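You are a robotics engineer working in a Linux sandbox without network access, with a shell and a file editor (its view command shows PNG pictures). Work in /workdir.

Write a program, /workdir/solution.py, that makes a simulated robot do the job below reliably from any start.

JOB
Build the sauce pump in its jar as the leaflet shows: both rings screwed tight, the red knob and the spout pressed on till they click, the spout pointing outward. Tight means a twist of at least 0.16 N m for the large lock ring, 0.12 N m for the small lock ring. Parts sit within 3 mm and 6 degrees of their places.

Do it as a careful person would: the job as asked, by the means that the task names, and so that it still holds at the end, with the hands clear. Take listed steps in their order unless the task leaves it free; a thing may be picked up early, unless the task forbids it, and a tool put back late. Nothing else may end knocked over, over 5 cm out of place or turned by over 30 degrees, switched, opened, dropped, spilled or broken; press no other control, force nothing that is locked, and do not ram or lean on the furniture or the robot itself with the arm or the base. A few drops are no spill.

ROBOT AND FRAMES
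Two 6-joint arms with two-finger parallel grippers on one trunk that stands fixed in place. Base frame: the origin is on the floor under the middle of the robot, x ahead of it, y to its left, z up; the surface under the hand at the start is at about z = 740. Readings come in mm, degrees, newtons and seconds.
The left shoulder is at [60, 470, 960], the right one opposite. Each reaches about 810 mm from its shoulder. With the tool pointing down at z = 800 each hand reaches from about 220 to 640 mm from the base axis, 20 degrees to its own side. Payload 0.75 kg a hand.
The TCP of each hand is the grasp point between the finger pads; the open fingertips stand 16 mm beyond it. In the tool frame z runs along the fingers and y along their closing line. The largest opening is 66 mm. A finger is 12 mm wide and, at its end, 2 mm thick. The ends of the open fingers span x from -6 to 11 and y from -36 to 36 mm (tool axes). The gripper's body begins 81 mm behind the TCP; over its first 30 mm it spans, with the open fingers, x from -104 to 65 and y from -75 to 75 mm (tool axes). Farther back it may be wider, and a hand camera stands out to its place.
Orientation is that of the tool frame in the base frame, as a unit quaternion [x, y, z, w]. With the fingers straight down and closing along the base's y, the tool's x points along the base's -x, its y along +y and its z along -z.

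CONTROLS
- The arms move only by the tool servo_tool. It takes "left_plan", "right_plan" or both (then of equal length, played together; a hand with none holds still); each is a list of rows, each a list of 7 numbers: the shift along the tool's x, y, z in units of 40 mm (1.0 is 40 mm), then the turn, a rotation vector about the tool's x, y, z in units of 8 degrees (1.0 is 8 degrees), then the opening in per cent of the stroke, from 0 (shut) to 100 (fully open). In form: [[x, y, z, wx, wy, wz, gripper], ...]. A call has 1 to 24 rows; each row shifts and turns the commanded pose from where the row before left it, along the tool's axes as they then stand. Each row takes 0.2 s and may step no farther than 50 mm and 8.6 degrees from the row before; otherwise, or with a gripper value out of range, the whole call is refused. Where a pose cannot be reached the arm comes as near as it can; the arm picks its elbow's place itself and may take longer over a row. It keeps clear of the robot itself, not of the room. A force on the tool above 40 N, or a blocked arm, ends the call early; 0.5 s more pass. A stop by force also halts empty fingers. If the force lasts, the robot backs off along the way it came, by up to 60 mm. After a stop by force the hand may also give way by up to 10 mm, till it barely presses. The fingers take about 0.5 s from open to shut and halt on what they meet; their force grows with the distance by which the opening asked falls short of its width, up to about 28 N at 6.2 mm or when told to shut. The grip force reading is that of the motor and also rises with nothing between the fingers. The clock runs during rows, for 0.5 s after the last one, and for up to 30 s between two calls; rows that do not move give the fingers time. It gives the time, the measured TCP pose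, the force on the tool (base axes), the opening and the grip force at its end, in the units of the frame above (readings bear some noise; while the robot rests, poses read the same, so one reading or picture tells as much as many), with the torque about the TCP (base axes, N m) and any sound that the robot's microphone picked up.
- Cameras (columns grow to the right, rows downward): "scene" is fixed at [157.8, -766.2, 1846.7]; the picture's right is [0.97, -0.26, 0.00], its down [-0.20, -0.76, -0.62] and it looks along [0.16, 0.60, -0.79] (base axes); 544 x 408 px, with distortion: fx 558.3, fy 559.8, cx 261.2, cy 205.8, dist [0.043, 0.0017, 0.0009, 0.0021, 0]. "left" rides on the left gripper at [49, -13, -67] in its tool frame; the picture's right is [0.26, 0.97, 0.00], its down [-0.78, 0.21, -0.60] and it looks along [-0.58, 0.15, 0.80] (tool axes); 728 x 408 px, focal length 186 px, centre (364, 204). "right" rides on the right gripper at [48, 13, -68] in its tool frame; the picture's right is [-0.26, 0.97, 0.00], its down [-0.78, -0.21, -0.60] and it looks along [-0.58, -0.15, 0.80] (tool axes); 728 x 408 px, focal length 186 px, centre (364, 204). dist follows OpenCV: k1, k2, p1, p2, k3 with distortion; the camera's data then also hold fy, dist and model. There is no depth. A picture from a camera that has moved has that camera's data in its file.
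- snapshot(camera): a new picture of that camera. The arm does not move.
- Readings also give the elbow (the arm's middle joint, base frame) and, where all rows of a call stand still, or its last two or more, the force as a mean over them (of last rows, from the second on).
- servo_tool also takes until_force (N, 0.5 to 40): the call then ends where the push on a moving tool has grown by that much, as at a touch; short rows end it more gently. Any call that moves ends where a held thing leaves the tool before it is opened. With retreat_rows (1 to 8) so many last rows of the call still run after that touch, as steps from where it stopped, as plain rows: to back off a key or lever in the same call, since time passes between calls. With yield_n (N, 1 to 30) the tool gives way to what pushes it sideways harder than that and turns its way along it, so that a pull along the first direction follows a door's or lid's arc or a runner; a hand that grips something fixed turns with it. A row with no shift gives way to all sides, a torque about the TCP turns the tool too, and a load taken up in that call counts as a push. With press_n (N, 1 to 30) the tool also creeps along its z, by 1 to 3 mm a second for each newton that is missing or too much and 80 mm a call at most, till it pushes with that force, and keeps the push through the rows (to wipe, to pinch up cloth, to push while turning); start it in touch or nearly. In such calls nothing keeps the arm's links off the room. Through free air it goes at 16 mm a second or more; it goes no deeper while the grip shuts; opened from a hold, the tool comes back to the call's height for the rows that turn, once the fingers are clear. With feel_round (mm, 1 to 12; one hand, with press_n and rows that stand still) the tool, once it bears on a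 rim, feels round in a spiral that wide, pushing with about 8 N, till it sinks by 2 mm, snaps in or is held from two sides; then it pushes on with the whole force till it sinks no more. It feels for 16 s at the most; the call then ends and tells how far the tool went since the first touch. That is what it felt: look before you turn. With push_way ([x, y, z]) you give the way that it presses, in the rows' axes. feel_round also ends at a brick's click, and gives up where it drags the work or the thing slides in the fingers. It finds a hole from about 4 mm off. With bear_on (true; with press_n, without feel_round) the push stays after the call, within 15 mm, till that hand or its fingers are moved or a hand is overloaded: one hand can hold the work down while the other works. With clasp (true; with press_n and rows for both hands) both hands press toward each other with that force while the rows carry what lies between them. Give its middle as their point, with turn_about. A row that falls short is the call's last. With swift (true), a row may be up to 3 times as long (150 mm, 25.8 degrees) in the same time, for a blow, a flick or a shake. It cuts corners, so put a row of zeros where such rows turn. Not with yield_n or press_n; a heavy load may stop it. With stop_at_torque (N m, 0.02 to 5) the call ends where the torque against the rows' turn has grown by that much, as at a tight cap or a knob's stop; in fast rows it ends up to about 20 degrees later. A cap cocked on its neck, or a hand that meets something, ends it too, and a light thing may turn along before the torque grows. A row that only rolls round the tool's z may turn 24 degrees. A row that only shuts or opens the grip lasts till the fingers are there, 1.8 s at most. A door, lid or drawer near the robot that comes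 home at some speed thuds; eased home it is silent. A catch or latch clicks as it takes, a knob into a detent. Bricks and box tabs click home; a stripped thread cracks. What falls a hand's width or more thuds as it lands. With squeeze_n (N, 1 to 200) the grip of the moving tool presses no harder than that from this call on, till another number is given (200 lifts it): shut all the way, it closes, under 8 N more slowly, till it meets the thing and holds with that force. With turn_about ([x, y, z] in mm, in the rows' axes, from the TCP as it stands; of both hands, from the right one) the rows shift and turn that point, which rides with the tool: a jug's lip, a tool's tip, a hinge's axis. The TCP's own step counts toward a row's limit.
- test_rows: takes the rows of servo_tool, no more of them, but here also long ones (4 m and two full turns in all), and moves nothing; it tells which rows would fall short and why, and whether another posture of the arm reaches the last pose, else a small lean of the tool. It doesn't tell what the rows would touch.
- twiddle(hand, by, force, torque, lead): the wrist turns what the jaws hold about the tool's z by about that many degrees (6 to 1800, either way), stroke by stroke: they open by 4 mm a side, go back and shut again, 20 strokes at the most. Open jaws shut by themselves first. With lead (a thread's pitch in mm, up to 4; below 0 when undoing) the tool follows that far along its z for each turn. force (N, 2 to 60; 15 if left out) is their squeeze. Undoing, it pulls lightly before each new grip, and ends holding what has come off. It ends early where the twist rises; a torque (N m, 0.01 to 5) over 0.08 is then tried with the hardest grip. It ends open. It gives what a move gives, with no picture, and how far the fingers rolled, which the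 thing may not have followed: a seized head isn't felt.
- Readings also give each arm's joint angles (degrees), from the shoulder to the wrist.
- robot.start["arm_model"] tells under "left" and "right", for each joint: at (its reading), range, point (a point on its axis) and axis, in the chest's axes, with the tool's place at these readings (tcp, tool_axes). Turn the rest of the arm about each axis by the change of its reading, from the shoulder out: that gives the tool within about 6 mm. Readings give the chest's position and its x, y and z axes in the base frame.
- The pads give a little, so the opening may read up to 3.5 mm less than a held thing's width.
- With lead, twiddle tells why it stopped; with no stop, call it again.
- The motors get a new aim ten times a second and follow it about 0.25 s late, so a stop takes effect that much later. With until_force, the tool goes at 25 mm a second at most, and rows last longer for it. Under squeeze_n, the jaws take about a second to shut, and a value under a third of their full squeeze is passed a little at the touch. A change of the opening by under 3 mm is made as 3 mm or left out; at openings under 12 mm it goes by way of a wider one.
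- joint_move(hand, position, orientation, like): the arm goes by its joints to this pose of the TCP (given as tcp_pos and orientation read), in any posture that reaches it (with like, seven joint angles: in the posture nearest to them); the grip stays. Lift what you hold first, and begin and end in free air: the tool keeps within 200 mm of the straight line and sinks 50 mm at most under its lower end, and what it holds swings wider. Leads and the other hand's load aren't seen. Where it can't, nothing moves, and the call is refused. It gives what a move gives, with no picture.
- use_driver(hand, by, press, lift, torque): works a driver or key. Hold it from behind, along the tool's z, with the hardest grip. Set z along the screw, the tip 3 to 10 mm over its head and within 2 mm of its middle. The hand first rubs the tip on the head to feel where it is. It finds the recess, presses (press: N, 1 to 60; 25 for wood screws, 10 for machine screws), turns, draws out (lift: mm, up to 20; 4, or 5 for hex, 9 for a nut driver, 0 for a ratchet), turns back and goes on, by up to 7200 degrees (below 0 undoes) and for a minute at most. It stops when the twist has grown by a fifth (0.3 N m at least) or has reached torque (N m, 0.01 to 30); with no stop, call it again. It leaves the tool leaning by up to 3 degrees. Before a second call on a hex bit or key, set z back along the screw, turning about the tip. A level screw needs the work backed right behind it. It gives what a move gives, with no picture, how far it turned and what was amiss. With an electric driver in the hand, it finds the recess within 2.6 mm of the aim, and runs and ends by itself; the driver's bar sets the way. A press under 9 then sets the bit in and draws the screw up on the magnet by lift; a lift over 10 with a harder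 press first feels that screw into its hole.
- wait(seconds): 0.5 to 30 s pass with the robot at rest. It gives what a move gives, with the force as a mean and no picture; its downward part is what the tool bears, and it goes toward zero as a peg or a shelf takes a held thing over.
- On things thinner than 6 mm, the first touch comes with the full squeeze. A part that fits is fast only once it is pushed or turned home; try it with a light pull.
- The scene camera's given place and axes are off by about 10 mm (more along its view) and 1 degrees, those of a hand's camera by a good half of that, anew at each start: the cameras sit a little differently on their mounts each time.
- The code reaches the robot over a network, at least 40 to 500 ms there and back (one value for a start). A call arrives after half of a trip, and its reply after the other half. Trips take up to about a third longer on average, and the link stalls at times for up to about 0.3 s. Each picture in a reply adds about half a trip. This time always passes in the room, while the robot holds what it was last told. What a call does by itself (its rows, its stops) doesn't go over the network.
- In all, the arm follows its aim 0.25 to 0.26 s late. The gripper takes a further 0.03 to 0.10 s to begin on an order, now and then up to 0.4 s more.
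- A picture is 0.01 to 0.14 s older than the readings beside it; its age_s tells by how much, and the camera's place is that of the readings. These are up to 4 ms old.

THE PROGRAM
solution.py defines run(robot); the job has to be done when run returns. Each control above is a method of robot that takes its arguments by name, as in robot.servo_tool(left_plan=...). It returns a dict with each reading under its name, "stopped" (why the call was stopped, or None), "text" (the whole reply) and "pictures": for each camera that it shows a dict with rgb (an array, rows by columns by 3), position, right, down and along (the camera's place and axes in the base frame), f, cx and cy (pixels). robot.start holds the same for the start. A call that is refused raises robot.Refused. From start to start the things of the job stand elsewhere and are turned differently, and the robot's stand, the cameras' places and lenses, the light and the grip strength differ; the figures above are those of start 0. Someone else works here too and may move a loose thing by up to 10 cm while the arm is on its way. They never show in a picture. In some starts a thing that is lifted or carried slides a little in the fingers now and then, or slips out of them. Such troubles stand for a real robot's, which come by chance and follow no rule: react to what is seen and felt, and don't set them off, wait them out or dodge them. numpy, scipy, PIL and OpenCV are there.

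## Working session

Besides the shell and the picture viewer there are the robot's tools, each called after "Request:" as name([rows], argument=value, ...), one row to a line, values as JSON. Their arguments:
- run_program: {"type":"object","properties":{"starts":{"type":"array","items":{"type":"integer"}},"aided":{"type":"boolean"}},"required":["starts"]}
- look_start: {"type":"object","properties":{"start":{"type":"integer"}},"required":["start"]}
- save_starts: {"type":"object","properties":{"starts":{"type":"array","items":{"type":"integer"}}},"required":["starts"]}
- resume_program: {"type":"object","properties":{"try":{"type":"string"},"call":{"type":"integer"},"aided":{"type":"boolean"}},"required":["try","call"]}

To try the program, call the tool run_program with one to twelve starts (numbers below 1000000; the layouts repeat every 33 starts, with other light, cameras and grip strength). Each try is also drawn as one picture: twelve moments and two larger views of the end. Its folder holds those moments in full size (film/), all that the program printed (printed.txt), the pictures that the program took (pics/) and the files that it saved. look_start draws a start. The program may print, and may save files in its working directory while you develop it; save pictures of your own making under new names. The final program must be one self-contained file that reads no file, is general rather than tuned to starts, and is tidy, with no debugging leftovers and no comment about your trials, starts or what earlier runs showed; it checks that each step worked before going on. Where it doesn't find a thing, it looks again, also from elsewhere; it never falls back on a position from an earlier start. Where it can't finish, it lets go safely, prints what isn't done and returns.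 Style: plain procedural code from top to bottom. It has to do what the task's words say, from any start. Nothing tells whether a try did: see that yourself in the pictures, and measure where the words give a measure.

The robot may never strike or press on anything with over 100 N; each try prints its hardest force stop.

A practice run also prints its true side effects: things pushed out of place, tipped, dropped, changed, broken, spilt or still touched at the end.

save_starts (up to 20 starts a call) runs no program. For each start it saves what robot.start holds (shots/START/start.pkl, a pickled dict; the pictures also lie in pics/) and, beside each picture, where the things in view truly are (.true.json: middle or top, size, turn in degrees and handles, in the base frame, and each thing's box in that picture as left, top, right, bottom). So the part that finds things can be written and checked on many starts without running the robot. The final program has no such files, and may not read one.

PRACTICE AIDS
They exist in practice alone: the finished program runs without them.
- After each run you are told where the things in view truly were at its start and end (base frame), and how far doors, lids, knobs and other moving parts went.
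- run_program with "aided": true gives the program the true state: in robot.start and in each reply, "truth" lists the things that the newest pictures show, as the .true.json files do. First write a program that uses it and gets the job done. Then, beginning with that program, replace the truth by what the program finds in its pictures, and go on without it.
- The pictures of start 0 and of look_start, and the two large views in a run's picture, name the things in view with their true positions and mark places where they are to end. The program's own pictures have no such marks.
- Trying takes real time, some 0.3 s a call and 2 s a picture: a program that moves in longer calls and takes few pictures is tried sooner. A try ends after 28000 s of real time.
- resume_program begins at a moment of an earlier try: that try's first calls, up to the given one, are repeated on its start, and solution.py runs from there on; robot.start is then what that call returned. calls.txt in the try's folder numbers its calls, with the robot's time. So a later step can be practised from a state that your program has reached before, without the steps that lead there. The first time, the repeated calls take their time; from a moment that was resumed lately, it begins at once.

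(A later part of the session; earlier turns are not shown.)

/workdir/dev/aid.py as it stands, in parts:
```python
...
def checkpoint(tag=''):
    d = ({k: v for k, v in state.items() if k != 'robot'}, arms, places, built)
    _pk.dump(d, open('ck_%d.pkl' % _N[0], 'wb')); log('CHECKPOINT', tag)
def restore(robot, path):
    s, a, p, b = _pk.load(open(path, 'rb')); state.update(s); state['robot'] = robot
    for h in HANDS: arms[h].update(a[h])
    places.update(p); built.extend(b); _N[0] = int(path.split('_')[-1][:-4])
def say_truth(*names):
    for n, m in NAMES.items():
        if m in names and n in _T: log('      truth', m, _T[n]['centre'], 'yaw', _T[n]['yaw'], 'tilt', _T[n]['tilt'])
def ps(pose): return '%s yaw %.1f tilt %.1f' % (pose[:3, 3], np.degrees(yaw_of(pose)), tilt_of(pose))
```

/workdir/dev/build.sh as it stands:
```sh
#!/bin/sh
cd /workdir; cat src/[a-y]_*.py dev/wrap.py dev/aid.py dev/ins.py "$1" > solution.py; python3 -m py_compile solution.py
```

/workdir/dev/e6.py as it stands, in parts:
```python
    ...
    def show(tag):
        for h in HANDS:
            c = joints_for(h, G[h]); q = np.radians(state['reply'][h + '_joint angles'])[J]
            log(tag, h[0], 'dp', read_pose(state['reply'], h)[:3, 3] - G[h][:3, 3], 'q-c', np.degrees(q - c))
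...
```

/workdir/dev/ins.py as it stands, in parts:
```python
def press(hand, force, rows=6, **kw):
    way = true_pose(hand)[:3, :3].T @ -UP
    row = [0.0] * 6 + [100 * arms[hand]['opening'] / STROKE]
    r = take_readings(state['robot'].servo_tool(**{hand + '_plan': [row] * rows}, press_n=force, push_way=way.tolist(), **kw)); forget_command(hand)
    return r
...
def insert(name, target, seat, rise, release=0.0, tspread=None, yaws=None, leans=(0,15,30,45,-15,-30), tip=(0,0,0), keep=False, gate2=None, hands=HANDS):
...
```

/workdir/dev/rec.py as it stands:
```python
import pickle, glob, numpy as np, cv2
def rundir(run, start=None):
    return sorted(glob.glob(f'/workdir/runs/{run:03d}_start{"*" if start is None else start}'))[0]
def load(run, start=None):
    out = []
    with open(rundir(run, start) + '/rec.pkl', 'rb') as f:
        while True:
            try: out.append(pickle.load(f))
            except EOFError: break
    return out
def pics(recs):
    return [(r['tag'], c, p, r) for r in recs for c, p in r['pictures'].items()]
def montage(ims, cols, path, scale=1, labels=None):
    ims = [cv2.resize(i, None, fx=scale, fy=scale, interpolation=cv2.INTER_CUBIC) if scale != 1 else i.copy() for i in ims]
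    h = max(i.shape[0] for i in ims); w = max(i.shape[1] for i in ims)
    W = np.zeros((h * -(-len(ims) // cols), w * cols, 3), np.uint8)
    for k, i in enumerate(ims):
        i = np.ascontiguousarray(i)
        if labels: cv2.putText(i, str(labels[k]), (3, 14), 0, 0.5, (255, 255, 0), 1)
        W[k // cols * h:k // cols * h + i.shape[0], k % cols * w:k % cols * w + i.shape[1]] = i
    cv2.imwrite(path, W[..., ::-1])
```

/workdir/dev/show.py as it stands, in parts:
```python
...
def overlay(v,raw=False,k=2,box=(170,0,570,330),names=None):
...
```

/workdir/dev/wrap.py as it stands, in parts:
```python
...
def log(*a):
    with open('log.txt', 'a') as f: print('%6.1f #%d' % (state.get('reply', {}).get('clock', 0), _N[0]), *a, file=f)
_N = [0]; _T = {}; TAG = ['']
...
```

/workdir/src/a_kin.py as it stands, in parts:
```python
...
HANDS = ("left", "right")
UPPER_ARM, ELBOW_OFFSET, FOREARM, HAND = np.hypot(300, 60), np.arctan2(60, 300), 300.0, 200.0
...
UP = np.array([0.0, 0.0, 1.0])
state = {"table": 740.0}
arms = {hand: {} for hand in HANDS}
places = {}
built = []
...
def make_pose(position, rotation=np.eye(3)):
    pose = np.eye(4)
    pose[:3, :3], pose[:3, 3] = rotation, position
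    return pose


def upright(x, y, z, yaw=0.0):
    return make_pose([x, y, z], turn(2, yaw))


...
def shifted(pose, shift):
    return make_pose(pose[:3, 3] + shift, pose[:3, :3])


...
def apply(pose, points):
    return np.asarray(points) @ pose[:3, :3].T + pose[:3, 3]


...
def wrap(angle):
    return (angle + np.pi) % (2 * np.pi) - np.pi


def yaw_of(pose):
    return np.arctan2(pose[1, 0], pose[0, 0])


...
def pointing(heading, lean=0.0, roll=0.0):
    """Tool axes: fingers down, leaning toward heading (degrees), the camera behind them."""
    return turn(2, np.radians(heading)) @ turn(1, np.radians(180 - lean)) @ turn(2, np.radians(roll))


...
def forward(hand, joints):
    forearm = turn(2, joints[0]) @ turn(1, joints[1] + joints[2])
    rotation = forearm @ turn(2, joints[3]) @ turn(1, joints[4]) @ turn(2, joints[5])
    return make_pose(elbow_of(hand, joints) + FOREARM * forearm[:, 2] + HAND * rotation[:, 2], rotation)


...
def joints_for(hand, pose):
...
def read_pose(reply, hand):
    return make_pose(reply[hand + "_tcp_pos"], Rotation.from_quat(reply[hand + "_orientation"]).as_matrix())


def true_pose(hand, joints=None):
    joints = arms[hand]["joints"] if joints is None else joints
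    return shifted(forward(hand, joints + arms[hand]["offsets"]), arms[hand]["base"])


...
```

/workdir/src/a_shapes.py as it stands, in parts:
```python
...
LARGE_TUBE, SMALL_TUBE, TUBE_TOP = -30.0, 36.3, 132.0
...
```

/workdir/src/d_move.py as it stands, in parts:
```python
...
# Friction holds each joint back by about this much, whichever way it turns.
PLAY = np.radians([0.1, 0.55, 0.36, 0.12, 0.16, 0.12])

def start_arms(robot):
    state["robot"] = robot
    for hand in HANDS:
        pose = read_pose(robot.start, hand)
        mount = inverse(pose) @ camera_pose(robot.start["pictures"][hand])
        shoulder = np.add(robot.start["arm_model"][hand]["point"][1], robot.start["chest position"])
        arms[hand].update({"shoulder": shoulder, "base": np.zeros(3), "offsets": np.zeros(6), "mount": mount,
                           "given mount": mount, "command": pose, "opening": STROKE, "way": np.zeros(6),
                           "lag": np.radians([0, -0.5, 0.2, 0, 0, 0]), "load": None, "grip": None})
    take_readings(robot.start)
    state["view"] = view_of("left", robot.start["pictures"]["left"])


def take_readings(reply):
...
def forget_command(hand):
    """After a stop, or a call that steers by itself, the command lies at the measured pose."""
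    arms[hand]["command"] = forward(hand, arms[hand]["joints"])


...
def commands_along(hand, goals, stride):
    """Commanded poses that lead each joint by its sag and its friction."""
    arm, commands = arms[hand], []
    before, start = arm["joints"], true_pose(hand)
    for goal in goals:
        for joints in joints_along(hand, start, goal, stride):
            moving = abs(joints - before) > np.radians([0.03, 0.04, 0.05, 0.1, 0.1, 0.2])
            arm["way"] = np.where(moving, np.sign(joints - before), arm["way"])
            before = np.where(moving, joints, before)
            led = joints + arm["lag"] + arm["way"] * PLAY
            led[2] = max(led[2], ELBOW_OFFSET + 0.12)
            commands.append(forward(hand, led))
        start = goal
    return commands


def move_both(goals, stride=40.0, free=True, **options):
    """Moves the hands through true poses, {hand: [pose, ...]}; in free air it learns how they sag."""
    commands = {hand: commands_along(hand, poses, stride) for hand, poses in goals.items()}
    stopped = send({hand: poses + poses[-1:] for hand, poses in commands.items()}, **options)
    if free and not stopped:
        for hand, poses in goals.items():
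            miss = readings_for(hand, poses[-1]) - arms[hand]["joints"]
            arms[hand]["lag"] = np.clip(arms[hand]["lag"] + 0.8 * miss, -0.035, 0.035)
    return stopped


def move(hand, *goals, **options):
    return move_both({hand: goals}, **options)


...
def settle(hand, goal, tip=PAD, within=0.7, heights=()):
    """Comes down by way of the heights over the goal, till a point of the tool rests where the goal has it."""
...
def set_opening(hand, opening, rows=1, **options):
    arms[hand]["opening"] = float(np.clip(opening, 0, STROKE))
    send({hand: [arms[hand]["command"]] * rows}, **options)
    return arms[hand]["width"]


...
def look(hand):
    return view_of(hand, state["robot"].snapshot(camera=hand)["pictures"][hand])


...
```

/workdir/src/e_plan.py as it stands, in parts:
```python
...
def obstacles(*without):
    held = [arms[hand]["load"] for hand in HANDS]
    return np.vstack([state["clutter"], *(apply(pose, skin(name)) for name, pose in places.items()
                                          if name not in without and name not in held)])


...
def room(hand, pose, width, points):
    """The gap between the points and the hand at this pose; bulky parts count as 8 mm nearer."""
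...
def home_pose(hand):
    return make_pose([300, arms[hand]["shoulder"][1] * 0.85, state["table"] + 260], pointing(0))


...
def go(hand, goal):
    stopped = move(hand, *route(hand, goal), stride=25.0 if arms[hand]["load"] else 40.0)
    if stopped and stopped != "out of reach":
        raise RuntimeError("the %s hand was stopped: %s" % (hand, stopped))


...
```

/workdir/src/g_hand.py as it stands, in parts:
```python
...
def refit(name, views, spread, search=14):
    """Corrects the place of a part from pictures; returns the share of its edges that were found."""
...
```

```bash
cd /workdir; cut -c1-170 runs/016_start0/log.txt
```

```text
 161.3 #147 PICK lid left cost 9.2 [322.81 229.51 769.03] yaw -93.0 tilt 165.0
 167.9 #150    refit lid [323.06 212.26 739.84] yaw -93.3 tilt 0.0 moved [ 1.68  1.15 -0.16] share 0.37 n 188
 169.2 #151       step 20.5 [ 0.79 -2.17  1.91]
 170.2 #152       step 12.5 [-1.   -0.45  0.22]
 171.2 #153       step 5 [-1.18 -0.1   0.92]
 172.2 #154       step 0 [ 0.67  0.8  -0.16]
 172.2 #154    at grasp, miss [ 0.67  0.8  -0.16]
 173.6 #155    width 49.2 27.8
 175.0 #157    in hand lid [ 0.02  0.06 -0.13] [-0.14  1.05 -0.25] share 0.50 n 172
 175.0 #157       truth lid [322.0, 214.0, 780.0] yaw -93.0 tilt 0
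 175.0 #157       mine [323.66 211.93 768.84] yaw -93.0 tilt 1.1 width 49.2
 179.6 #159    refit body [327.38  60.48 754.53] yaw -179.7 tilt 0.0 moved [-0.94  0.32  0.18] share 0.51 n 19
 179.6 #159    in hand lid [ 0.15 -0.04 -0.12] [ 0.1   0.01 -0.04] share 0.44 n 175
 182.0 #161    refit body [327.43  60.46 754.55] yaw -179.7 tilt 0.0 moved [-0.05  0.02  0.01] share 0.53 n 19
 182.0 #161    in hand lid [-0.08 -0.01  0.11] [-0.02 -0.03  0.09] share 0.45 n 176
 183.1 #162       step 75 [ 1.25 -0.35  1.07]
 185.1 #163       step 12 [ 0.66 -0.82  1.16]
 186.1 #164       step 5 [ 0.08  0.36 -0.84]
 187.1 #165       step 0 [-0.02  0.05  0.36]
 187.1 #165    hover [ 0.02 -0.05 36.36] yaw 0.3 tilt 0.4
 187.1 #165       truth body [326.0, 64.0, 822.0] yaw -179.0 tilt 0
 187.1 #165       truth lid [326.0, 63.0, 902.0] yaw -179.0 tilt 1
 188.2 #166    down to 23 None [ 0.6  -0.06 23.15] yaw 0.2 tilt 0.1 force [ 0.9 -0.3 -0.6]
 188.2 #167       truth body [326.0, 64.0, 822.0] yaw -179.0 tilt 0
 188.2 #167       truth lid [326.0, 63.0, 888.0] yaw -179.0 tilt 1
 189.7 #168    down to 0.0 None [ 0.75 -0.18  0.44] yaw -0.1 tilt 0.2 force [ 0.1  0.6 -0.2]
 189.7 #169       truth body [326.0, 64.0, 822.0] yaw -179.0 tilt 0
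 189.7 #169       truth lid [326.0, 63.0, 866.0] yaw -180.0 tilt 1
 192.4 #172       truth body [326.0, 64.0, 822.0] yaw -179.0 tilt 0
 192.4 #172       truth lid [325.0, 64.0, 857.0] yaw -179.0 tilt 0
 192.4 #172 CHECKPOINT lid
 192.4 #173    refit lid [326.29  61.35 845.48] yaw -179.9 tilt 0.0 moved [ 1.14 -0.9  -1.07] share 0.39 n 99
 192.4 #173    refit rod [356.66  61.09 833.72] yaw -29.7 tilt 2.4 moved [ 0.12  0.23 -4.64] share 0.37 n 78
 192.4 #173    refit body [326.04  61.33 756.48] yaw -179.8 tilt 0.0 moved [ 1.39 -0.88  1.94] share 0.29 n 99
 192.4 #173 PICK bush left cost 13.6 [329.38 356.09 769.5 ] yaw 165.0 tilt 180.0
 196.9 #175    refit bush [328.97 354.66 740.21] yaw 0.0 tilt 0.0 moved [ 2.97 -2.34  0.21] share 0.48 n 142
 198.2 #176       step 20.200000000000045 [ 0.37 -1.87 -0.22]
 199.2 #177       step 12.200000000000045 [-0.51 -1.26 -0.42]
 200.2 #178       step 5 [-0.51 -0.05 -0.63]
 201.2 #179       step 0 [1.05 0.31 0.18]
 201.2 #179    at grasp, miss [1.05 0.31 0.18]
 202.4 #180    width 16.3 27.6
 203.7 #182    in hand bush [-1.43  0.28  1.44] [-0.1  -0.31 -0.01] share 0.41 n 144
 203.7 #182       truth bush [328.0, 360.0, 782.0] yaw -18.0 tilt 0
 203.7 #182       mine [331.17 356.91 768.77] yaw 0.2 tilt 0.3 width 16.3
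 207.8 #184    refit rod [356.72  60.43 833.76] yaw -29.7 tilt 0.9 moved [ 0.37 -0.54  0.04] share 0.56 n 45
 207.8 #184    in hand bush [ 0.57  0.23 -0.1 ] [-0.06 -0.89  0.01] share 0.33 n 147
 209.2 #186    refit rod [356.8   60.36 833.77] yaw -29.7 tilt 0.8 moved [ 0.1  -0.03  0.01] share 0.61 n 45
 209.2 #186    in hand bush [ 0.19 -0.11 -0.4 ] [-0.    0.08  0.  ] share 0.35 n 147
 210.3 #187       step 5 [ 0.32  0.48 -0.73]
 211.2 #188       step 0 [0.69 0.31 1.76]
 212.2 #189       settle [ 0.29  0.51 -1.34]
 212.2 #189    hover [ 1.29  1.   76.65] yaw 0.4 tilt 0.5
 212.2 #189       truth rod [356.0, 65.0, 896.0] yaw 70.0 tilt 0
 212.2 #189       truth bush [356.0, 63.0, 964.0] yaw -2.0 tilt 1
 213.4 #190    down to 65 None [ 1.61 -0.49 68.85] yaw 0.5 tilt 0.5 force [ 0.2 -0.2  1.8]
 213.4 #191       truth rod [357.0, 63.0, 897.0] yaw 70.0 tilt 1
 213.4 #191       truth bush [357.0, 62.0, 956.0] yaw -2.0 tilt 1
 216.1 #192    down to 0.0 None [-0.05 -3.55 12.11] yaw 0.6 tilt 1.4 force [ 1.  -0.6 15.1]
 216.1 #193       truth rod [356.0, 59.0, 897.0] yaw 71.0 tilt 3
 216.1 #193       truth bush [356.0, 59.0, 899.0] yaw -2.0 tilt 1
 218.7 #196       truth rod [356.0, 64.0, 896.0] yaw 72.0 tilt 0
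 218.7 #196       truth bush [356.0, 64.0, 892.0] yaw -4.0 tilt 0
 218.7 #196 CHECKPOINT bush
 218.7 #196 real time 68
```

```bash
cd /workdir; cat > dev/e10.py <<'E'
def main(robot):
    restore(robot, '/workdir/runs/016_start0/ck_196.pkl')
    places['body'] = upright(326.5, 60.8, 754.6, np.radians(-179.6))
    places['rod'] = places['body'] @ upright(LARGE_TUBE, 0, 82.5); places['lid'] = places['body'] @ upright(0,0,90); places['bush'] = places['body'] @ upright(LARGE_TUBE,0,124.7)
    hand, way, rel = insert('large ring', 'bush', upright(0,0,112-124.7), 86, gate2=24, release=16, keep=True, tspread=[2,2,1,0,0,0])
    press(hand, 5); log('pressed', ps(rel())); look(hand); say_truth('large ring')
    checkpoint('ring held')
    arms[hand]['load'] = None
    set_opening(hand, 58); move(hand, shifted(true_pose(hand), 70*UP)); look(hand); say_truth('large ring')
    checkpoint('ring free')
    if hand == 'right': go(hand, home_pose(hand))
    hand = 'left'; places['large ring'] = places['body'] @ upright(LARGE_TUBE,0,120)
    R = pointing(-60); G = make_pose(apply(places['large ring'], [0,0,16]) - R @ [0,0,11], R)
    arms[hand]['opening'] = 62
    go(hand, shifted(G, 85*UP)); v = [look(hand)]; refit('large ring', v, [2,2,4,0.02,0.02,0])
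    G = make_pose(apply(places['large ring'], [0,0,16]) - R @ [0,0,11], R)
    settle(hand, G, heights=(40,15,5)); checkpoint('at ring')
    for k in range(4):
        r = take_readings(robot.twiddle(hand=hand, by=270, force=15, torque=0.2, lead=2.5)); forget_command(hand)
        log('tw', ps(true_pose(hand)), arms[hand]['width'], np.degrees(arms[hand]['joints']), r[hand+'_moment']); look(hand); say_truth('large ring', 'jar', 'body')
E
sh dev/build.sh dev/e10.py
```

```text
(no output)
```

Request:
resume_program(try="016_start0", call=196, aided=true)

```text
start 0: the program ran to its end; ended at 376 s after 44 calls; force stops 0; side effects: none; picture: runs/017_start0/film.png
truly, at the start (base frame, mm): pump jar middle [326.0, 63.0, 796.0], turned -179.0 degrees; pump body middle [553.0, 246.0, 806.0], turned -177.0 degrees; large valve ball middle [491.0, -47.0, 749.0], turned -145.0 degrees; small valve ball middle [345.0, -59.0, 747.0], turned 137.0 degrees; pump spring middle [559.0, 462.0, 762.0], turned -37.0 degrees; piston rod middle [482.0, 350.0, 798.0], turned 99.0 degrees; pump lid middle [322.0, 214.0, 751.0], turned -93.0 degrees; guide bush middle [326.0, 357.0, 751.0], turned -18.0 degrees; portion collar middle [317.0, -120.0, 745.0], turned -129.0 degrees; portion collar middle [259.0, -238.0, 745.0], turned 151.0 degrees; large lock ring middle [582.0, -180.0, 754.0], turned -37.0 degrees; small lock ring middle [380.0, -142.0, 747.0], turned -59.0 degrees; plunger knob middle [594.0, -111.0, 751.0], turned 93.0 degrees; pump spout middle [529.0, -1.0, 751.0], turned 6.0 degrees; drying block middle [505.0, -170.0, 750.0], turned -90.0 degrees; wooden grip middle [430.0, 460.0, 780.0], turned 90.0 degrees
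truly, at the end (base frame, mm): pump jar middle [326.0, 63.0, 796.0], turned -179.0 degrees; pump body middle [325.0, 63.0, 822.0], turned -179.0 degrees; small valve ball middle [290.0, 60.0, 848.0], turned 157.0 degrees; piston rod middle [356.0, 63.0, 896.0], turned 73.0 degrees; pump lid middle [326.0, 63.0, 857.0], turned -179.0 degrees; guide bush middle [356.0, 63.0, 892.0], turned -4.0 degrees; portion collar middle [317.0, -120.0, 745.0], turned -129.0 degrees; portion collar middle [259.0, -238.0, 745.0], turned 151.0 degrees; large lock ring middle [355.0, 63.0, 882.0], turned 55.0 degrees; small lock ring middle [380.0, -142.0, 747.0], turned -59.0 degrees; plunger knob middle [594.0, -111.0, 751.0], turned 93.0 degrees; pump spout middle [529.0, -1.0, 751.0], turned 6.0 degrees; drying block middle [505.0, -170.0, 750.0], turned -90.0 degrees; sauce pump leaflet middle [749.0, -13.0, 873.0], turned -86.0 degrees; drip tray middle [490.0, -685.0, 750.0], turned -90.0 degrees; end knob middle [340.0, 480.0, 750.0], turned 90.0 degrees
```

```bash
cd /workdir; cut -c1-330 runs/017_start0/log.txt
```

```text
 218.7 #196 PICK large ring right cost 8.3 [ 579.53 -180.    766.28] yaw 180.0 tilt 150.0
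 226.3 #199    refit large ring [ 580.14 -184.63  740.72] yaw -0.0 tilt 0.0 moved [-1.86 -4.63  0.72] share 0.45 n 162
 227.4 #200       step 29.0 [-0.4   0.09  0.44]
 228.4 #201       step 21.0 [-0.43 -0.23 -0.55]
 229.6 #202       step 5 [-0.13  1.71  1.44]
 230.5 #203       step 0 [-0.7   0.96  0.09]
 230.5 #203    at grasp, miss [-0.7   0.96  0.09]
 232.0 #204    width 47.0 27.9
 233.4 #206    in hand large ring [-0.68 -0.03  0.61] [ 0.09 -0.37 -0.18] share 0.36 n 168
 233.4 #206       truth large ring [579.0, -182.0, 772.0] yaw -38.0 tilt 1
 233.4 #206       mine [ 577.62 -186.87  758.53] yaw 0.0 tilt 1.3 width 47.0
 238.6 #208    refit bush [356.52  60.63 879.58] yaw -179.6 tilt 0.0 moved [-0.01  0.38  0.28] share 0.45 n 66
 238.6 #208    in hand large ring [-0.09 -0.1   0.01] [-0.01  0.14 -0.06] share 0.38 n 169
 239.9 #210    refit bush [356.67  60.8  879.68] yaw -179.6 tilt 0.0 moved [-0.15 -0.16  0.1 ] share 0.49 n 144
 239.9 #210    in hand large ring [-0.04 -0.01 -0.01] [-0.03  0.27 -0.02] share 0.39 n 169
 241.0 #211       step 65 [ 0.19 -0.48 -1.43]
 242.8 #212       step 12 [-0.9  -0.34 10.38]
 244.0 #213       step 5 [0.57 0.11 2.96]
 245.0 #214       step 0 [ 0.63 -0.82 -1.28]
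 245.9 #215       settle [ 0.19 -0.65 -1.56]
 247.0 #216       settle [0.47 0.6  0.35]
 248.0 #217       settle [-1.6   0.77  0.48]
 248.9 #218       settle [-0.32  0.06  0.17]
 248.9 #218    hover [ 0.07  0.32 28.17] yaw 0.4 tilt 0.3
 248.9 #218       truth bush [356.0, 64.0, 892.0] yaw -4.0 tilt 0
 248.9 #218       truth large ring [356.0, 65.0, 909.0] yaw 53.0 tilt 1
 250.1 #219    down to 16 None [-0.48  0.05 16.99] yaw 0.2 tilt 0.4 force [-0.2  1.  -0.2]
 250.1 #220       truth bush [356.0, 64.0, 892.0] yaw -4.0 tilt 0
 250.1 #220       truth large ring [356.0, 64.0, 897.0] yaw 53.0 tilt 1
 252.0 #221 pressed [ 1.74 -0.92  8.11] yaw 0.5 tilt 0.7
 252.0 #222       truth large ring [357.0, 66.0, 889.0] yaw 53.0 tilt 1
 252.0 #222 CHECKPOINT ring held
 254.2 #225       truth large ring [355.0, 64.0, 888.0] yaw 53.0 tilt 0
 254.2 #225 CHECKPOINT ring free
 261.3 #228    refit large ring [355.67  61.91 878.41] yaw -179.6 tilt 0.6 moved [ 0.82 -0.91  3.81] share 0.59 n 103
 263.0 #229       step 40 [ 0.9  -1.52  1.38]
 264.4 #230       step 15 [-0.25  0.28  0.14]
 265.4 #231       step 5 [-0.54  0.59  0.64]
 266.3 #232       step 0 [-0.03 -0.31 -0.06]
 266.3 #232 CHECKPOINT at ring
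 266.3 #233    >> twiddle None ['fingers rolled: 270.0', 'strokes: 3']
 291.6 #233 tw [354.79  60.79 905.7 ] yaw 30.5 tilt 179.2 65.9 [-54.27  33.58  70.33   1.21  77.85  96.97] [0.05, 0.01, -0.02]
 291.6 #234       truth jar [326.0, 63.0, 796.0] yaw -179.0 tilt 0
 291.6 #234       truth body [325.0, 64.0, 822.0] yaw -179.0 tilt 0
 291.6 #234       truth large ring [355.0, 65.0, 887.0] yaw 143.0 tilt 0
 291.6 #235    >> twiddle None ['fingers rolled: 270.0', 'strokes: 3']
 319.6 #235 tw [356.32  61.39 903.63] yaw 121.8 tilt 179.6 65.9 [-54.08  33.5   70.87   1.17  77.02   5.9 ] [0.08, 0.0, -0.01]
 319.6 #236       truth jar [326.0, 63.0, 796.0] yaw -179.0 tilt 0
 319.6 #236       truth body [326.0, 64.0, 822.0] yaw -179.0 tilt 0
 319.6 #236       truth large ring [356.0, 65.0, 885.0] yaw -126.0 tilt 0
 319.6 #237    >> twiddle None ['fingers rolled: 270.0', 'strokes: 3']
 339.1 #237 tw [356.51  61.2  902.41] yaw 32.7 tilt 179.6 65.9 [-54.2   33.55  71.01   1.5   76.73  94.81] [0.11, 0.05, -0.01]
 339.1 #238       truth jar [326.0, 63.0, 796.0] yaw -179.0 tilt 0
 339.1 #238       truth body [325.0, 64.0, 822.0] yaw -180.0 tilt 0
 339.1 #238       truth large ring [355.0, 64.0, 884.0] yaw -36.0 tilt 0
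 339.1 #239    >> twiddle the twist at the wrist rose to the torque asked for ['fingers rolled: 240.0', 'strokes: 4', 'stopped: the twist at the wrist rose to the torque asked for']
 375.4 #239 tw [356.09  59.7  904.9 ] yaw 126.4 tilt 179.3 65.9 [-54.31  33.85  70.02   1.42  77.73   1.07] [0.06, 0.0, -0.02]
 375.4 #240       truth jar [326.0, 63.0, 796.0] yaw -179.0 tilt 0
 375.4 #240       truth body [325.0, 63.0, 822.0] yaw -179.0 tilt 0
 375.4 #240       truth large ring [355.0, 63.0, 882.0] yaw 55.0 tilt 0
 375.4 #240 real time 243
```

```bash
cd /workdir; cat > dev/t12.py <<'E'
from offl import *
rows=[]
for run in (13,15,16,17):
    R=load(run,0)
    for h in HANDS: arms[h].update(shoulder=np.array([60.,470 if h=='left' else -470,960]))
    for i,r in enumerate(R[:-1]):
        if r['call'][0]!='servo_tool' or len(r['call'][1])>1: continue
        for h in HANDS:
            if h+'_plan' not in r['call'][1]: continue
            q=joints_for(h,read_pose(r,h)); c=joints_for(h,R[i+1]['arms'][h]['command'])
            rows.append((np.degrees(q[2]),*np.degrees(c-q)[[1,2,4]]))
            if run==17 and 206<r['n']<220: print(r['n'],np.degrees(q),'c-q',np.degrees(c-q),r['arms'][h]['way'].astype(int),np.degrees(r['arms'][h]['lag']),r[h+'_wrist_force'])
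rows=np.array(rows)
for lo,hi in((0,30),(30,40),(40,50),(50,60),(60,70),(70,90),(90,180)):
    m=(rows[:,0]>lo)&(rows[:,0]<=hi)
    if m.any(): print(lo,hi,m.sum(),'q2',np.percentile(rows[m,1],[5,50,95]),'q3',np.percentile(rows[m,2],[5,50,95]))
E
python3 dev/t12.py
```

```text
207 [ 55.46  40.09  43.38  19.46  71.07 -36.21] c-q [-0.08 -0.24  0.02  0.58 -0.13 -0.41] [ 1  1 -1  1  1 -1] [-0.16 -1.05  0.11 -1.   -0.5   0.6 ] [-5.4, -6.0, -3.8]
209 [ 53.92  35.7   55.61  22.11  65.14 -40.41] c-q [-0.06 -2.08  0.7   0.55 -0.34 -0.44] [-1 -1  1  1 -1 -1] [-0.18 -0.84  0.33  0.17 -0.33 -0.11] [5.6, 8.0, 0.0]
211 [ 54.16  35.2   56.99  22.37  63.95 -41.06] c-q [ 0.02 -2.24  1.11  0.94 -0.83 -0.68] [ 1 -1  1  1 -1 -1] [-0.   -1.4   0.34  0.38 -0.21 -0.28] [6.5, 8.4, -1.1]
212 [ 54.15  35.5   64.7   24.45  55.66 -44.86] c-q [ 0.1   0.16  0.55  0.45 -0.7  -0.2 ] [ 1  1  1  1 -1 -1] [-0.06 -1.63  0.67  0.73 -0.58 -0.5 ] [0.2, 1.2, 0.0]
213 [ 54.14  36.33  66.01  24.75  53.52 -45.53] c-q [-0.16  0.06  0.98  0.94 -1.01 -0.86] [-1  1  1  1 -1 -1] [-0.02 -0.64  0.29  0.41 -0.55 -0.16] [-0.8, 0.6, 0.7]
214 [ 54.15  36.65  67.21  24.91  52.1  -46.01] c-q [ 0.07  0.03  0.71  1.03 -0.76 -0.82] [ 1  1  1  1 -1 -1] [-0.05 -0.52  0.55  0.74 -0.79 -0.62] [0.7, 1.2, -0.1]
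215 [ 54.25  36.64  67.26  24.74  52.02 -45.86] c-q [ 0.08  0.04 -0.27  0.81 -0.21 -0.47] [ 1  1 -1 -1  1  1] [-0.03 -0.52  0.39  0.88 -0.64 -0.68] [-2.6, -3.7, -0.8]
216 [ 54.32  36.71  66.79  24.59  52.25 -45.59] c-q [ 0.07 -0.02 -0.06  0.84 -0.22 -0.54] [ 1  1 -1 -1  1  1] [-0.02 -0.51  0.15  0.92 -0.42 -0.61] [-4.2, -5.9, -2.1]
217 [ 54.13  36.92  66.43  25.65  53.1  -46.39] c-q [-0.17  0.12 -0.34  0.58 -0.07 -0.22] [-1  1 -1  1  1 -1] [-0.03 -0.56  0.27  0.95 -0.38 -0.65] [-4.2, -5.0, -1.2]
218 [ 53.97  36.98  66.38  25.72  53.16 -46.57] c-q [-0.2   0.13 -0.31  0.69 -0.11 -0.37] [-1  1 -1  1  1 -1] [-0.06 -0.46  0.07  0.56 -0.26 -0.21] [-3.7, -4.9, -1.3]
219 [ 53.89  37.69  67.27  26.2   51.91 -47.12] c-q [-0.14  0.13  0.65  0.76 -0.85 -0.73] [-1  1  1  1 -1 -1] [-0.09 -0.43  0.06  0.57 -0.26 -0.24] [-0.2, 1.0, -0.2]
30 40 10 q2 [-2.58 -1.35  0.43] q3 [-0.65  0.96  2.55]
40 50 20 q2 [-1.98 -0.8  -0.06] q3 [-0.07  0.65  1.28]
50 60 51 q2 [-1.83 -0.8   0.79] q3 [-0.67  0.29  1.61]
60 70 52 q2 [-1.62 -0.13  0.61] q3 [-0.94  0.18  1.1 ]
70 90 41 q2 [-1.53  0.26  0.73] q3 [-0.78  0.13  0.78]
90 180 44 q2 [-1.12  0.39  0.8 ] q3 [-1.24 -0.18  0.64]
```

```bash
cd /workdir; cat > dev/t13.py <<'E'
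from offl import *
seqs=[]
for run,s in [(13,0),(15,0),(16,0),(17,0),(12,0),(12,26),(12,3),(12,11)]:
    R=load(run,s)
    for h in HANDS: arms[h].update(shoulder=np.array([60.,470 if h=='left' else -470,960]))
    for h in HANDS:
        seq=[]; prev=None
        for i,r in enumerate(R[:-1]):
            if r['call'][0]!='servo_tool' or h+'_plan' not in r['call'][1]: continue
            q=joints_for(h,read_pose(r,h)); c=joints_for(h,R[i+1]['arms'][h]['command'])
            if len(r['call'][1])==1 or run==12:
                if prev is not None:
                    way=r['arms'][h]['way']; w=forward(h,q); wr=w[:3,3]-200*w[:3,2]
                    ext=np.hypot(*(wr-arms[h]['shoulder'])[:2]); fe=np.sin(q[1]+q[2])
                    seq.append((np.degrees(c-q),way,np.degrees(q-prev),ext,fe))
            prev=q
        seqs.append(seq)
A=[x for s in seqs for x in s]
for j in range(6):
    out=[]
    for d in(1,-1):
        m=[(x[0][j],x[3],x[4]) for x in A if x[1][j]==d and x[2][j]*d>0.1]; m=np.array(m)
        X=np.c_[np.ones(len(m)),(m[:,1]-450)/100]; co=np.linalg.lstsq(X,m[:,0],rcond=None)[0]
        out.append(f'{d} n{len(m)} mean {m[:,0].mean():.2f} sd {m[:,0].std():.2f} co {co} res {(m[:,0]-X@co).std():.2f}')
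    print(j,*out,sep=' | ')
P=np.degrees(PLAY)
for g,o,ob in[(.8,.8,.8),(.8,.4,.4),(.8,0,0),(.8,0,.6),(.8,.3,.8),(.6,.2,.5),(.5,.5,.5)]:
    E=[[] for j in range(6)]
    for s in seqs:
        L=np.array([0,-.5,.2,0,0,0])+np.array([[-1],[1]])*P
        for e,way,dq,ext,fe in s:
            big=abs(dq).max()>12
            for j in range(6):
                k=int(way[j]>0); err=e[j]-L[k,j]
                if dq[j]*way[j]>0.1:
                    if not big: E[j].append(err)
                    L[k,j]+=g*err; L[1-k,j]+=(ob if big else o)*err
    print(g,o,ob,np.array([np.sqrt(np.mean(np.square(e))) for e in E]))
E
python3 dev/t13.py
```

```text
0 | 1 n67 mean 0.08 sd 0.20 co [ 0.07 -0.02] res 0.20 | -1 n81 mean 1.05 sd 7.37 co [1.21 0.78] res 7.33
1 | 1 n97 mean 0.31 sd 0.33 co [ 0.33 -0.19] res 0.30 | -1 n71 mean -1.12 sd 0.55 co [-1.16 -0.42] res 0.32
2 | 1 n142 mean 0.40 sd 0.52 co [0.41 0.22] res 0.46 | -1 n97 mean -0.11 sd 1.93 co [-0.23  0.51] res 1.89
3 | 1 n85 mean 0.45 sd 0.55 co [ 0.43 -0.1 ] res 0.54 | -1 n73 mean -0.15 sd 0.58 co [-0.13  0.18] res 0.55
4 | 1 n86 mean -0.19 sd 2.57 co [-0.12 -0.37] res 2.55 | -1 n152 mean -0.17 sd 0.40 co [-0.16 -0.16] res 0.37
5 | 1 n84 mean 0.12 sd 0.51 co [ 0.12 -0.01] res 0.51 | -1 n89 mean -0.10 sd 1.27 co [-0.09  0.15] res 1.26
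0.8 0.8 0.8 [5.58 0.41 1.23 0.34 1.54 0.86]
0.8 0.4 0.4 [5.58 0.38 1.27 0.42 1.56 0.9 ]
0.8 0 0 [5.59 0.41 1.3  0.48 1.58 0.93]
0.8 0 0.6 [6.98 0.4  1.32 0.43 1.61 0.9 ]
0.8 0.3 0.8 [6.74 0.38 1.38 0.39 1.71 0.93]
0.6 0.2 0.5 [5.24 0.37 1.   0.39 1.21 0.71]
0.5 0.5 0.5 [4.21 0.41 0.85 0.36 1.02 0.6 ]
```

```bash
cd /workdir; python3 - <<'E'
s=open('dev/t13.py').read()
s=s.replace("if prev is not None:","if prev is not None and abs(c-q).max()<.06:")
s=s.replace("for g,o,ob in[(.8,.8,.8),(.8,.4,.4),(.8,0,0),(.8,0,.6),(.8,.3,.8),(.6,.2,.5),(.5,.5,.5)]:","""for ff in (0,1):
  for g,o,ob in[(.8,.8,.8),(.8,.4,.4),(.8,0,0),(.6,.3,.5),(.5,.5,.5),(.3,.3,.3)]:""")
s=s.replace("err=e[j]-L[k,j]","x=(ext-450)/100; F=ff*np.array([[0,-.42*x-.1,.3*x,0,-.15*x,0],[0,-.19*x+.25,.22*x,0,-.15*x,0]]); err=e[j]-L[k,j]-F[k,j]")
s=s.replace("print(g,o,ob","print(ff,g,o,ob")
open('dev/t13.py','w').write(s)
E
python3 dev/t13.py
```

```text
0 | 1 n67 mean 0.08 sd 0.20 co [ 0.07 -0.02] res 0.20 | -1 n79 mean -0.12 sd 0.25 co [-0.11  0.04] res 0.25
1 | 1 n97 mean 0.31 sd 0.33 co [ 0.33 -0.19] res 0.30 | -1 n71 mean -1.12 sd 0.55 co [-1.16 -0.42] res 0.32
2 | 1 n142 mean 0.40 sd 0.52 co [0.41 0.22] res 0.46 | -1 n96 mean -0.29 sd 0.58 co [-0.38  0.36] res 0.52
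3 | 1 n85 mean 0.45 sd 0.55 co [ 0.43 -0.1 ] res 0.54 | -1 n73 mean -0.15 sd 0.58 co [-0.13  0.18] res 0.55
4 | 1 n85 mean 0.08 sd 0.43 co [ 0.13 -0.23] res 0.38 | -1 n152 mean -0.17 sd 0.40 co [-0.16 -0.16] res 0.37
5 | 1 n84 mean 0.12 sd 0.51 co [ 0.12 -0.01] res 0.51 | -1 n87 mean -0.28 sd 0.46 co [-0.27  0.05] res 0.45
0 0.8 0.8 0.8 [0.13 0.41 0.46 0.34 0.38 0.28]
0 0.8 0.4 0.4 [0.15 0.38 0.51 0.42 0.39 0.31]
0 0.8 0 0 [0.15 0.41 0.57 0.48 0.41 0.33]
0 0.6 0.3 0.5 [0.12 0.37 0.5  0.38 0.37 0.29]
0 0.5 0.5 0.5 [0.12 0.41 0.46 0.36 0.36 0.29]
0 0.3 0.3 0.3 [0.11 0.42 0.48 0.4  0.37 0.32]
1 0.8 0.8 0.8 [0.13 0.3  0.45 0.34 0.37 0.28]
1 0.8 0.4 0.4 [0.15 0.33 0.5  0.42 0.38 0.31]
1 0.8 0 0 [0.15 0.35 0.55 0.48 0.4  0.33]
1 0.6 0.3 0.5 [0.12 0.32 0.48 0.38 0.37 0.29]
1 0.5 0.5 0.5 [0.12 0.3  0.45 0.36 0.35 0.29]
1 0.3 0.3 0.3 [0.11 0.31 0.46 0.4  0.36 0.32]
```

```bash
cd /workdir; python3 - <<'E'
s=open('/workdir/src/d_move.py').read()
s=s.replace('''PLAY = np.radians([0.1, 0.55, 0.36, 0.12, 0.16, 0.12])''','''PLAY = np.radians([0.1, 0.68, 0.34, 0.14, 0.15, 0.14])
# The joints sag by this much more for each 100 mm that the wrist is farther out.
SAG = np.radians([0, -0.3, 0.26, 0, -0.15, 0])''')
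s=s.replace('''            led = joints + arm["lag"] + arm["way"] * PLAY
''','''            out = UPPER_ARM * np.sin(joints[1] + ELBOW_OFFSET) + FOREARM * np.sin(joints[1] + joints[2])
            led = joints + arm["lag"] + SAG * (out - 450) / 100 + arm["way"] * PLAY
''')
s=s.replace("np.radians([0, -0.5, 0.2, 0, 0, 0])","np.radians([0, -0.4, 0, 0, 0, 0])").replace('+ 0.8 * miss','+ 0.7 * miss')
open('/workdir/src/d_move.py','w').write(s)
E
cat > dev/e10.py <<'E'
def main(robot):
    restore(robot, '/workdir/runs/017_start0/ck_232.pkl'); _N[0] = 240; hand = 'left'
    take_readings(robot.wait(seconds=0.5)); forget_command(hand)
    set_opening(hand, 0, rows=3); log(arms[hand]['width'], state['reply']['left_moment'])
    for T in (0.1, 0.16, 0.24, 0.35, 0.5, 0.8):
        y0 = yaw_of(true_pose(hand))
        r = take_readings(robot.servo_tool(left_plan=[[0,0,0,0,0,0.125,0]] * 20, stop_at_torque=T)); forget_command(hand)
        log('T', T, 'turned', np.degrees(wrap(y0 - yaw_of(true_pose(hand)))), r['left_moment']); look(hand); say_truth('large ring', 'jar', 'body')
E
sh dev/build.sh dev/e10.py
```

```text
(no output)
```

Request:
resume_program(try="017_start0", call=240, aided=true)

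```text
start 0: the program ran to its end; ended at 393 s after 14 calls; force stops 0; side effects: sp ring is still touched; picture: runs/018_start0/film.png
truly, at the start (base frame, mm): pump jar middle [326.0, 63.0, 796.0], turned -179.0 degrees; pump body middle [553.0, 246.0, 806.0], turned -177.0 degrees; large valve ball middle [491.0, -47.0, 749.0], turned -145.0 degrees; small valve ball middle [345.0, -59.0, 747.0], turned 137.0 degrees; pump spring middle [559.0, 462.0, 762.0], turned -37.0 degrees; piston rod middle [482.0, 350.0, 798.0], turned 99.0 degrees; pump lid middle [322.0, 214.0, 751.0], turned -93.0 degrees; guide bush middle [326.0, 357.0, 751.0], turned -18.0 degrees; portion collar middle [317.0, -120.0, 745.0], turned -129.0 degrees; portion collar middle [259.0, -238.0, 745.0], turned 151.0 degrees; large lock ring middle [582.0, -180.0, 754.0], turned -37.0 degrees; small lock ring middle [380.0, -142.0, 747.0], turned -59.0 degrees; plunger knob middle [594.0, -111.0, 751.0], turned 93.0 degrees; pump spout middle [529.0, -1.0, 751.0], turned 6.0 degrees; drying block middle [505.0, -170.0, 750.0], turned -90.0 degrees; wooden grip middle [430.0, 460.0, 780.0], turned 90.0 degrees
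truly, at the end (base frame, mm): pump jar middle [326.0, 63.0, 796.0], turned -179.0 degrees; pump body middle [326.0, 63.0, 823.0], turned 179.0 degrees; piston rod middle [357.0, 61.0, 897.0], turned 70.0 degrees; pump lid middle [327.0, 62.0, 857.0], turned -180.0 degrees; guide bush middle [357.0, 61.0, 893.0], turned -7.0 degrees; portion collar middle [317.0, -120.0, 745.0], turned -129.0 degrees; portion collar middle [259.0, -238.0, 745.0], turned 151.0 degrees; large lock ring middle [357.0, 61.0, 883.0], turned 51.0 degrees; small lock ring middle [380.0, -142.0, 747.0], turned -59.0 degrees; plunger knob middle [594.0, -111.0, 751.0], turned 93.0 degrees; pump spout middle [529.0, -1.0, 751.0], turned 6.0 degrees; drying block middle [505.0, -170.0, 750.0], turned -90.0 degrees; sauce pump leaflet middle [749.0, -13.0, 873.0], turned -86.0 degrees; drip tray middle [490.0, -685.0, 750.0], turned -90.0 degrees; end knob middle [340.0, 480.0, 750.0], turned 90.0 degrees
```

```bash
cd /workdir; cut -c1-330 runs/018_start0/log.txt
```

```text
 378.0 #242 46.2 [0.12, -0.02, 0.01]
 378.0 #243    >> servo_tool stopped in row 4 (left hand): the torque grew by the amount asked; the commanded pose is now the measured one ['stopped in row 4 (left hand): the torque grew by the amount asked; the commanded pose is now the measured one']
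 379.5 #243 T 0.1 turned 1.6912537976279909 [0.14, -0.16, 0.01]
 379.5 #244       truth jar [326.0, 63.0, 796.0] yaw -179.0 tilt 0
 379.5 #244       truth body [326.0, 64.0, 822.0] yaw 180.0 tilt 0
 379.5 #244       truth large ring [356.0, 64.0, 882.0] yaw 53.0 tilt 0
 379.5 #245    >> servo_tool stopped in row 4 (left hand): the torque grew by the amount asked; the commanded pose is now the measured one ['stopped in row 4 (left hand): the torque grew by the amount asked; the commanded pose is now the measured one']
 380.9 #245 T 0.16 turned 0.5094960666346926 [0.17, -0.16, -0.02]
 380.9 #246       truth jar [326.0, 63.0, 796.0] yaw -179.0 tilt 0
 380.9 #246       truth body [325.0, 63.0, 822.0] yaw 179.0 tilt 0
 380.9 #246       truth large ring [355.0, 63.0, 882.0] yaw 52.0 tilt 0
 380.9 #247    >> servo_tool stopped in row 4 (left hand): the torque grew by the amount asked; the commanded pose is now the measured one ['stopped in row 4 (left hand): the torque grew by the amount asked; the commanded pose is now the measured one']
 382.4 #247 T 0.24 turned 0.41217058820921826 [0.19, -0.18, 0.01]
 382.4 #248       truth jar [326.0, 63.0, 796.0] yaw -179.0 tilt 0
 382.4 #248       truth body [325.0, 63.0, 822.0] yaw 179.0 tilt 0
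 382.4 #248       truth large ring [355.0, 63.0, 882.0] yaw 52.0 tilt 0
 382.4 #249    >> servo_tool stopped in row 5 (left hand): the torque grew by the amount asked; the commanded pose is now the measured one ['stopped in row 5 (left hand): the torque grew by the amount asked; the commanded pose is now the measured one']
 384.7 #249 T 0.35 turned 1.0766224725317375 [0.17, -0.14, 0.04]
 384.7 #250       truth jar [326.0, 63.0, 796.0] yaw -179.0 tilt 0
 384.7 #250       truth body [325.0, 63.0, 822.0] yaw 179.0 tilt 0
 384.7 #250       truth large ring [355.0, 63.0, 882.0] yaw 51.0 tilt 0
 384.7 #251    >> servo_tool stopped in row 5 (left hand): the torque grew by the amount asked; the commanded pose is now the measured one ['stopped in row 5 (left hand): the torque grew by the amount asked; the commanded pose is now the measured one']
 386.6 #251 T 0.5 turned 0.0995759593099138 [0.12, -0.14, 0.02]
 386.6 #252       truth jar [326.0, 63.0, 796.0] yaw -179.0 tilt 0
 386.6 #252       truth body [325.0, 63.0, 822.0] yaw 179.0 tilt 0
 386.6 #252       truth large ring [356.0, 63.0, 882.0] yaw 51.0 tilt 0
 392.6 #253 T 0.8 turned 17.030404634508855 [0.15, -0.04, 0.4]
 392.6 #254       truth jar [326.0, 63.0, 796.0] yaw -179.0 tilt 0
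 392.6 #254       truth body [326.0, 63.0, 823.0] yaw 179.0 tilt 1
 392.6 #254       truth large ring [357.0, 61.0, 883.0] yaw 51.0 tilt 1
 392.6 #254 real time 51
```

```bash
cd /workdir
cat > dev/e10.py <<'E'
def main(robot):
    restore(robot, '/workdir/runs/017_start0/ck_232.pkl'); _N[0] = 240; hand = 'left'
    take_readings(robot.wait(seconds=0.5)); forget_command(hand); arms[hand]['opening'] = 66
    for h in HANDS: arms[h]['lag'] = np.radians([0, -0.4, 0, 0, 0, 0])
    move(hand, shifted(true_pose(hand), 80*UP))
    places['large ring'] = places['body'] @ upright(LARGE_TUBE,0,112); built.append('large ring')
    insert('small ring', 'body', upright(SMALL_TUBE,0,118), 14, release=1)
    go('right', home_pose('right'))
    R = pointing(-45); G = lambda: make_pose(apply(places['small ring'], [0,0,8]) - R @ [0,0,11], R)
    arms[hand]['opening'] = 50
    log('room', [round(room(hand, G() @ upright(0,0,0,a), 50, obstacles('small ring'))) for a in np.radians(range(-180,180,30))])
    go(hand, shifted(G(), 40*UP)); v = [look(hand)]; refit('small ring', v, [2,2,0.5,0.02,0.02,0])
    settle(hand, G(), heights=(20,10,4)); checkpoint('at ring')
    r = take_readings(robot.twiddle(hand=hand, by=1440, force=15, torque=0.2, lead=2)); forget_command(hand)
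    log('tw', ps(true_pose(hand)), arms[hand]['width'], np.degrees(arms[hand]['joints']), r[hand+'_moment']); look(hand); say_truth('small ring', 'jar', 'body')
    arms[hand]['opening'] = arms[hand]['width']; move(hand, shifted(true_pose(hand), 40*UP)); places['small ring'] = places['body'] @ upright(SMALL_TUBE,0,112)
    checkpoint('small ring tight')
    insert('first collar', 'rod', upright(0,0,65), 50, tspread=[0.7,0.7,0.7,0.015,0.015,0], release=1)
    insert('second collar', 'rod', upright(0,0,75.3), 39.7, tspread=[0.7,0.7,0.7,0.015,0.015,0], release=1)
E
sh dev/build.sh dev/e10.py
```

```text
(no output)
```

Request:
resume_program(try="017_start0", call=240, aided=true)

```text
start 0: the program ran to its end; ended at 552 s after 91 calls; force stops 0; side effects: none; picture: runs/019_start0/film.png
truly, at the start (base frame, mm): pump jar middle [326.0, 63.0, 796.0], turned -179.0 degrees; pump body middle [553.0, 246.0, 806.0], turned -177.0 degrees; large valve ball middle [491.0, -47.0, 749.0], turned -145.0 degrees; small valve ball middle [345.0, -59.0, 747.0], turned 137.0 degrees; pump spring middle [559.0, 462.0, 762.0], turned -37.0 degrees; piston rod middle [482.0, 350.0, 798.0], turned 99.0 degrees; pump lid middle [322.0, 214.0, 751.0], turned -93.0 degrees; guide bush middle [326.0, 357.0, 751.0], turned -18.0 degrees; portion collar middle [317.0, -120.0, 745.0], turned -129.0 degrees; portion collar middle [259.0, -238.0, 745.0], turned 151.0 degrees; large lock ring middle [582.0, -180.0, 754.0], turned -37.0 degrees; small lock ring middle [380.0, -142.0, 747.0], turned -59.0 degrees; plunger knob middle [594.0, -111.0, 751.0], turned 93.0 degrees; pump spout middle [529.0, -1.0, 751.0], turned 6.0 degrees; drying block middle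 [505.0, -170.0, 750.0], turned -90.0 degrees; wooden grip middle [430.0, 460.0, 780.0], turned 90.0 degrees
truly, at the end (base frame, mm): pump jar middle [326.0, 63.0, 796.0], turned -179.0 degrees; pump body middle [326.0, 63.0, 822.0], turned -180.0 degrees; piston rod middle [356.0, 63.0, 896.0], turned 71.0 degrees; pump lid middle [326.0, 64.0, 857.0], turned -179.0 degrees; guide bush middle [356.0, 63.0, 892.0], turned -6.0 degrees; portion collar middle [356.0, 62.0, 909.0], turned -53.0 degrees; portion collar middle [356.0, 62.0, 920.0], turned 91.0 degrees; large lock ring middle [356.0, 63.0, 882.0], turned 53.0 degrees; small lock ring middle [290.0, 63.0, 876.0], turned 45.0 degrees; plunger knob middle [594.0, -111.0, 751.0], turned 93.0 degrees; pump spout middle [529.0, -1.0, 751.0], turned 6.0 degrees; wooden grip middle [430.0, 460.0, 780.0], turned 90.0 degrees; end knob middle [340.0, 480.0, 750.0], turned 90.0 degrees; heat guard middle [360.0, 570.0, 747.0], turned 90.0 degrees; drying block middle [505.0, -170.0, 750.0], turned -90.0 degrees; three-armed stem middle [512.0, 560.0, 812.0], turned -90.0 degrees
```

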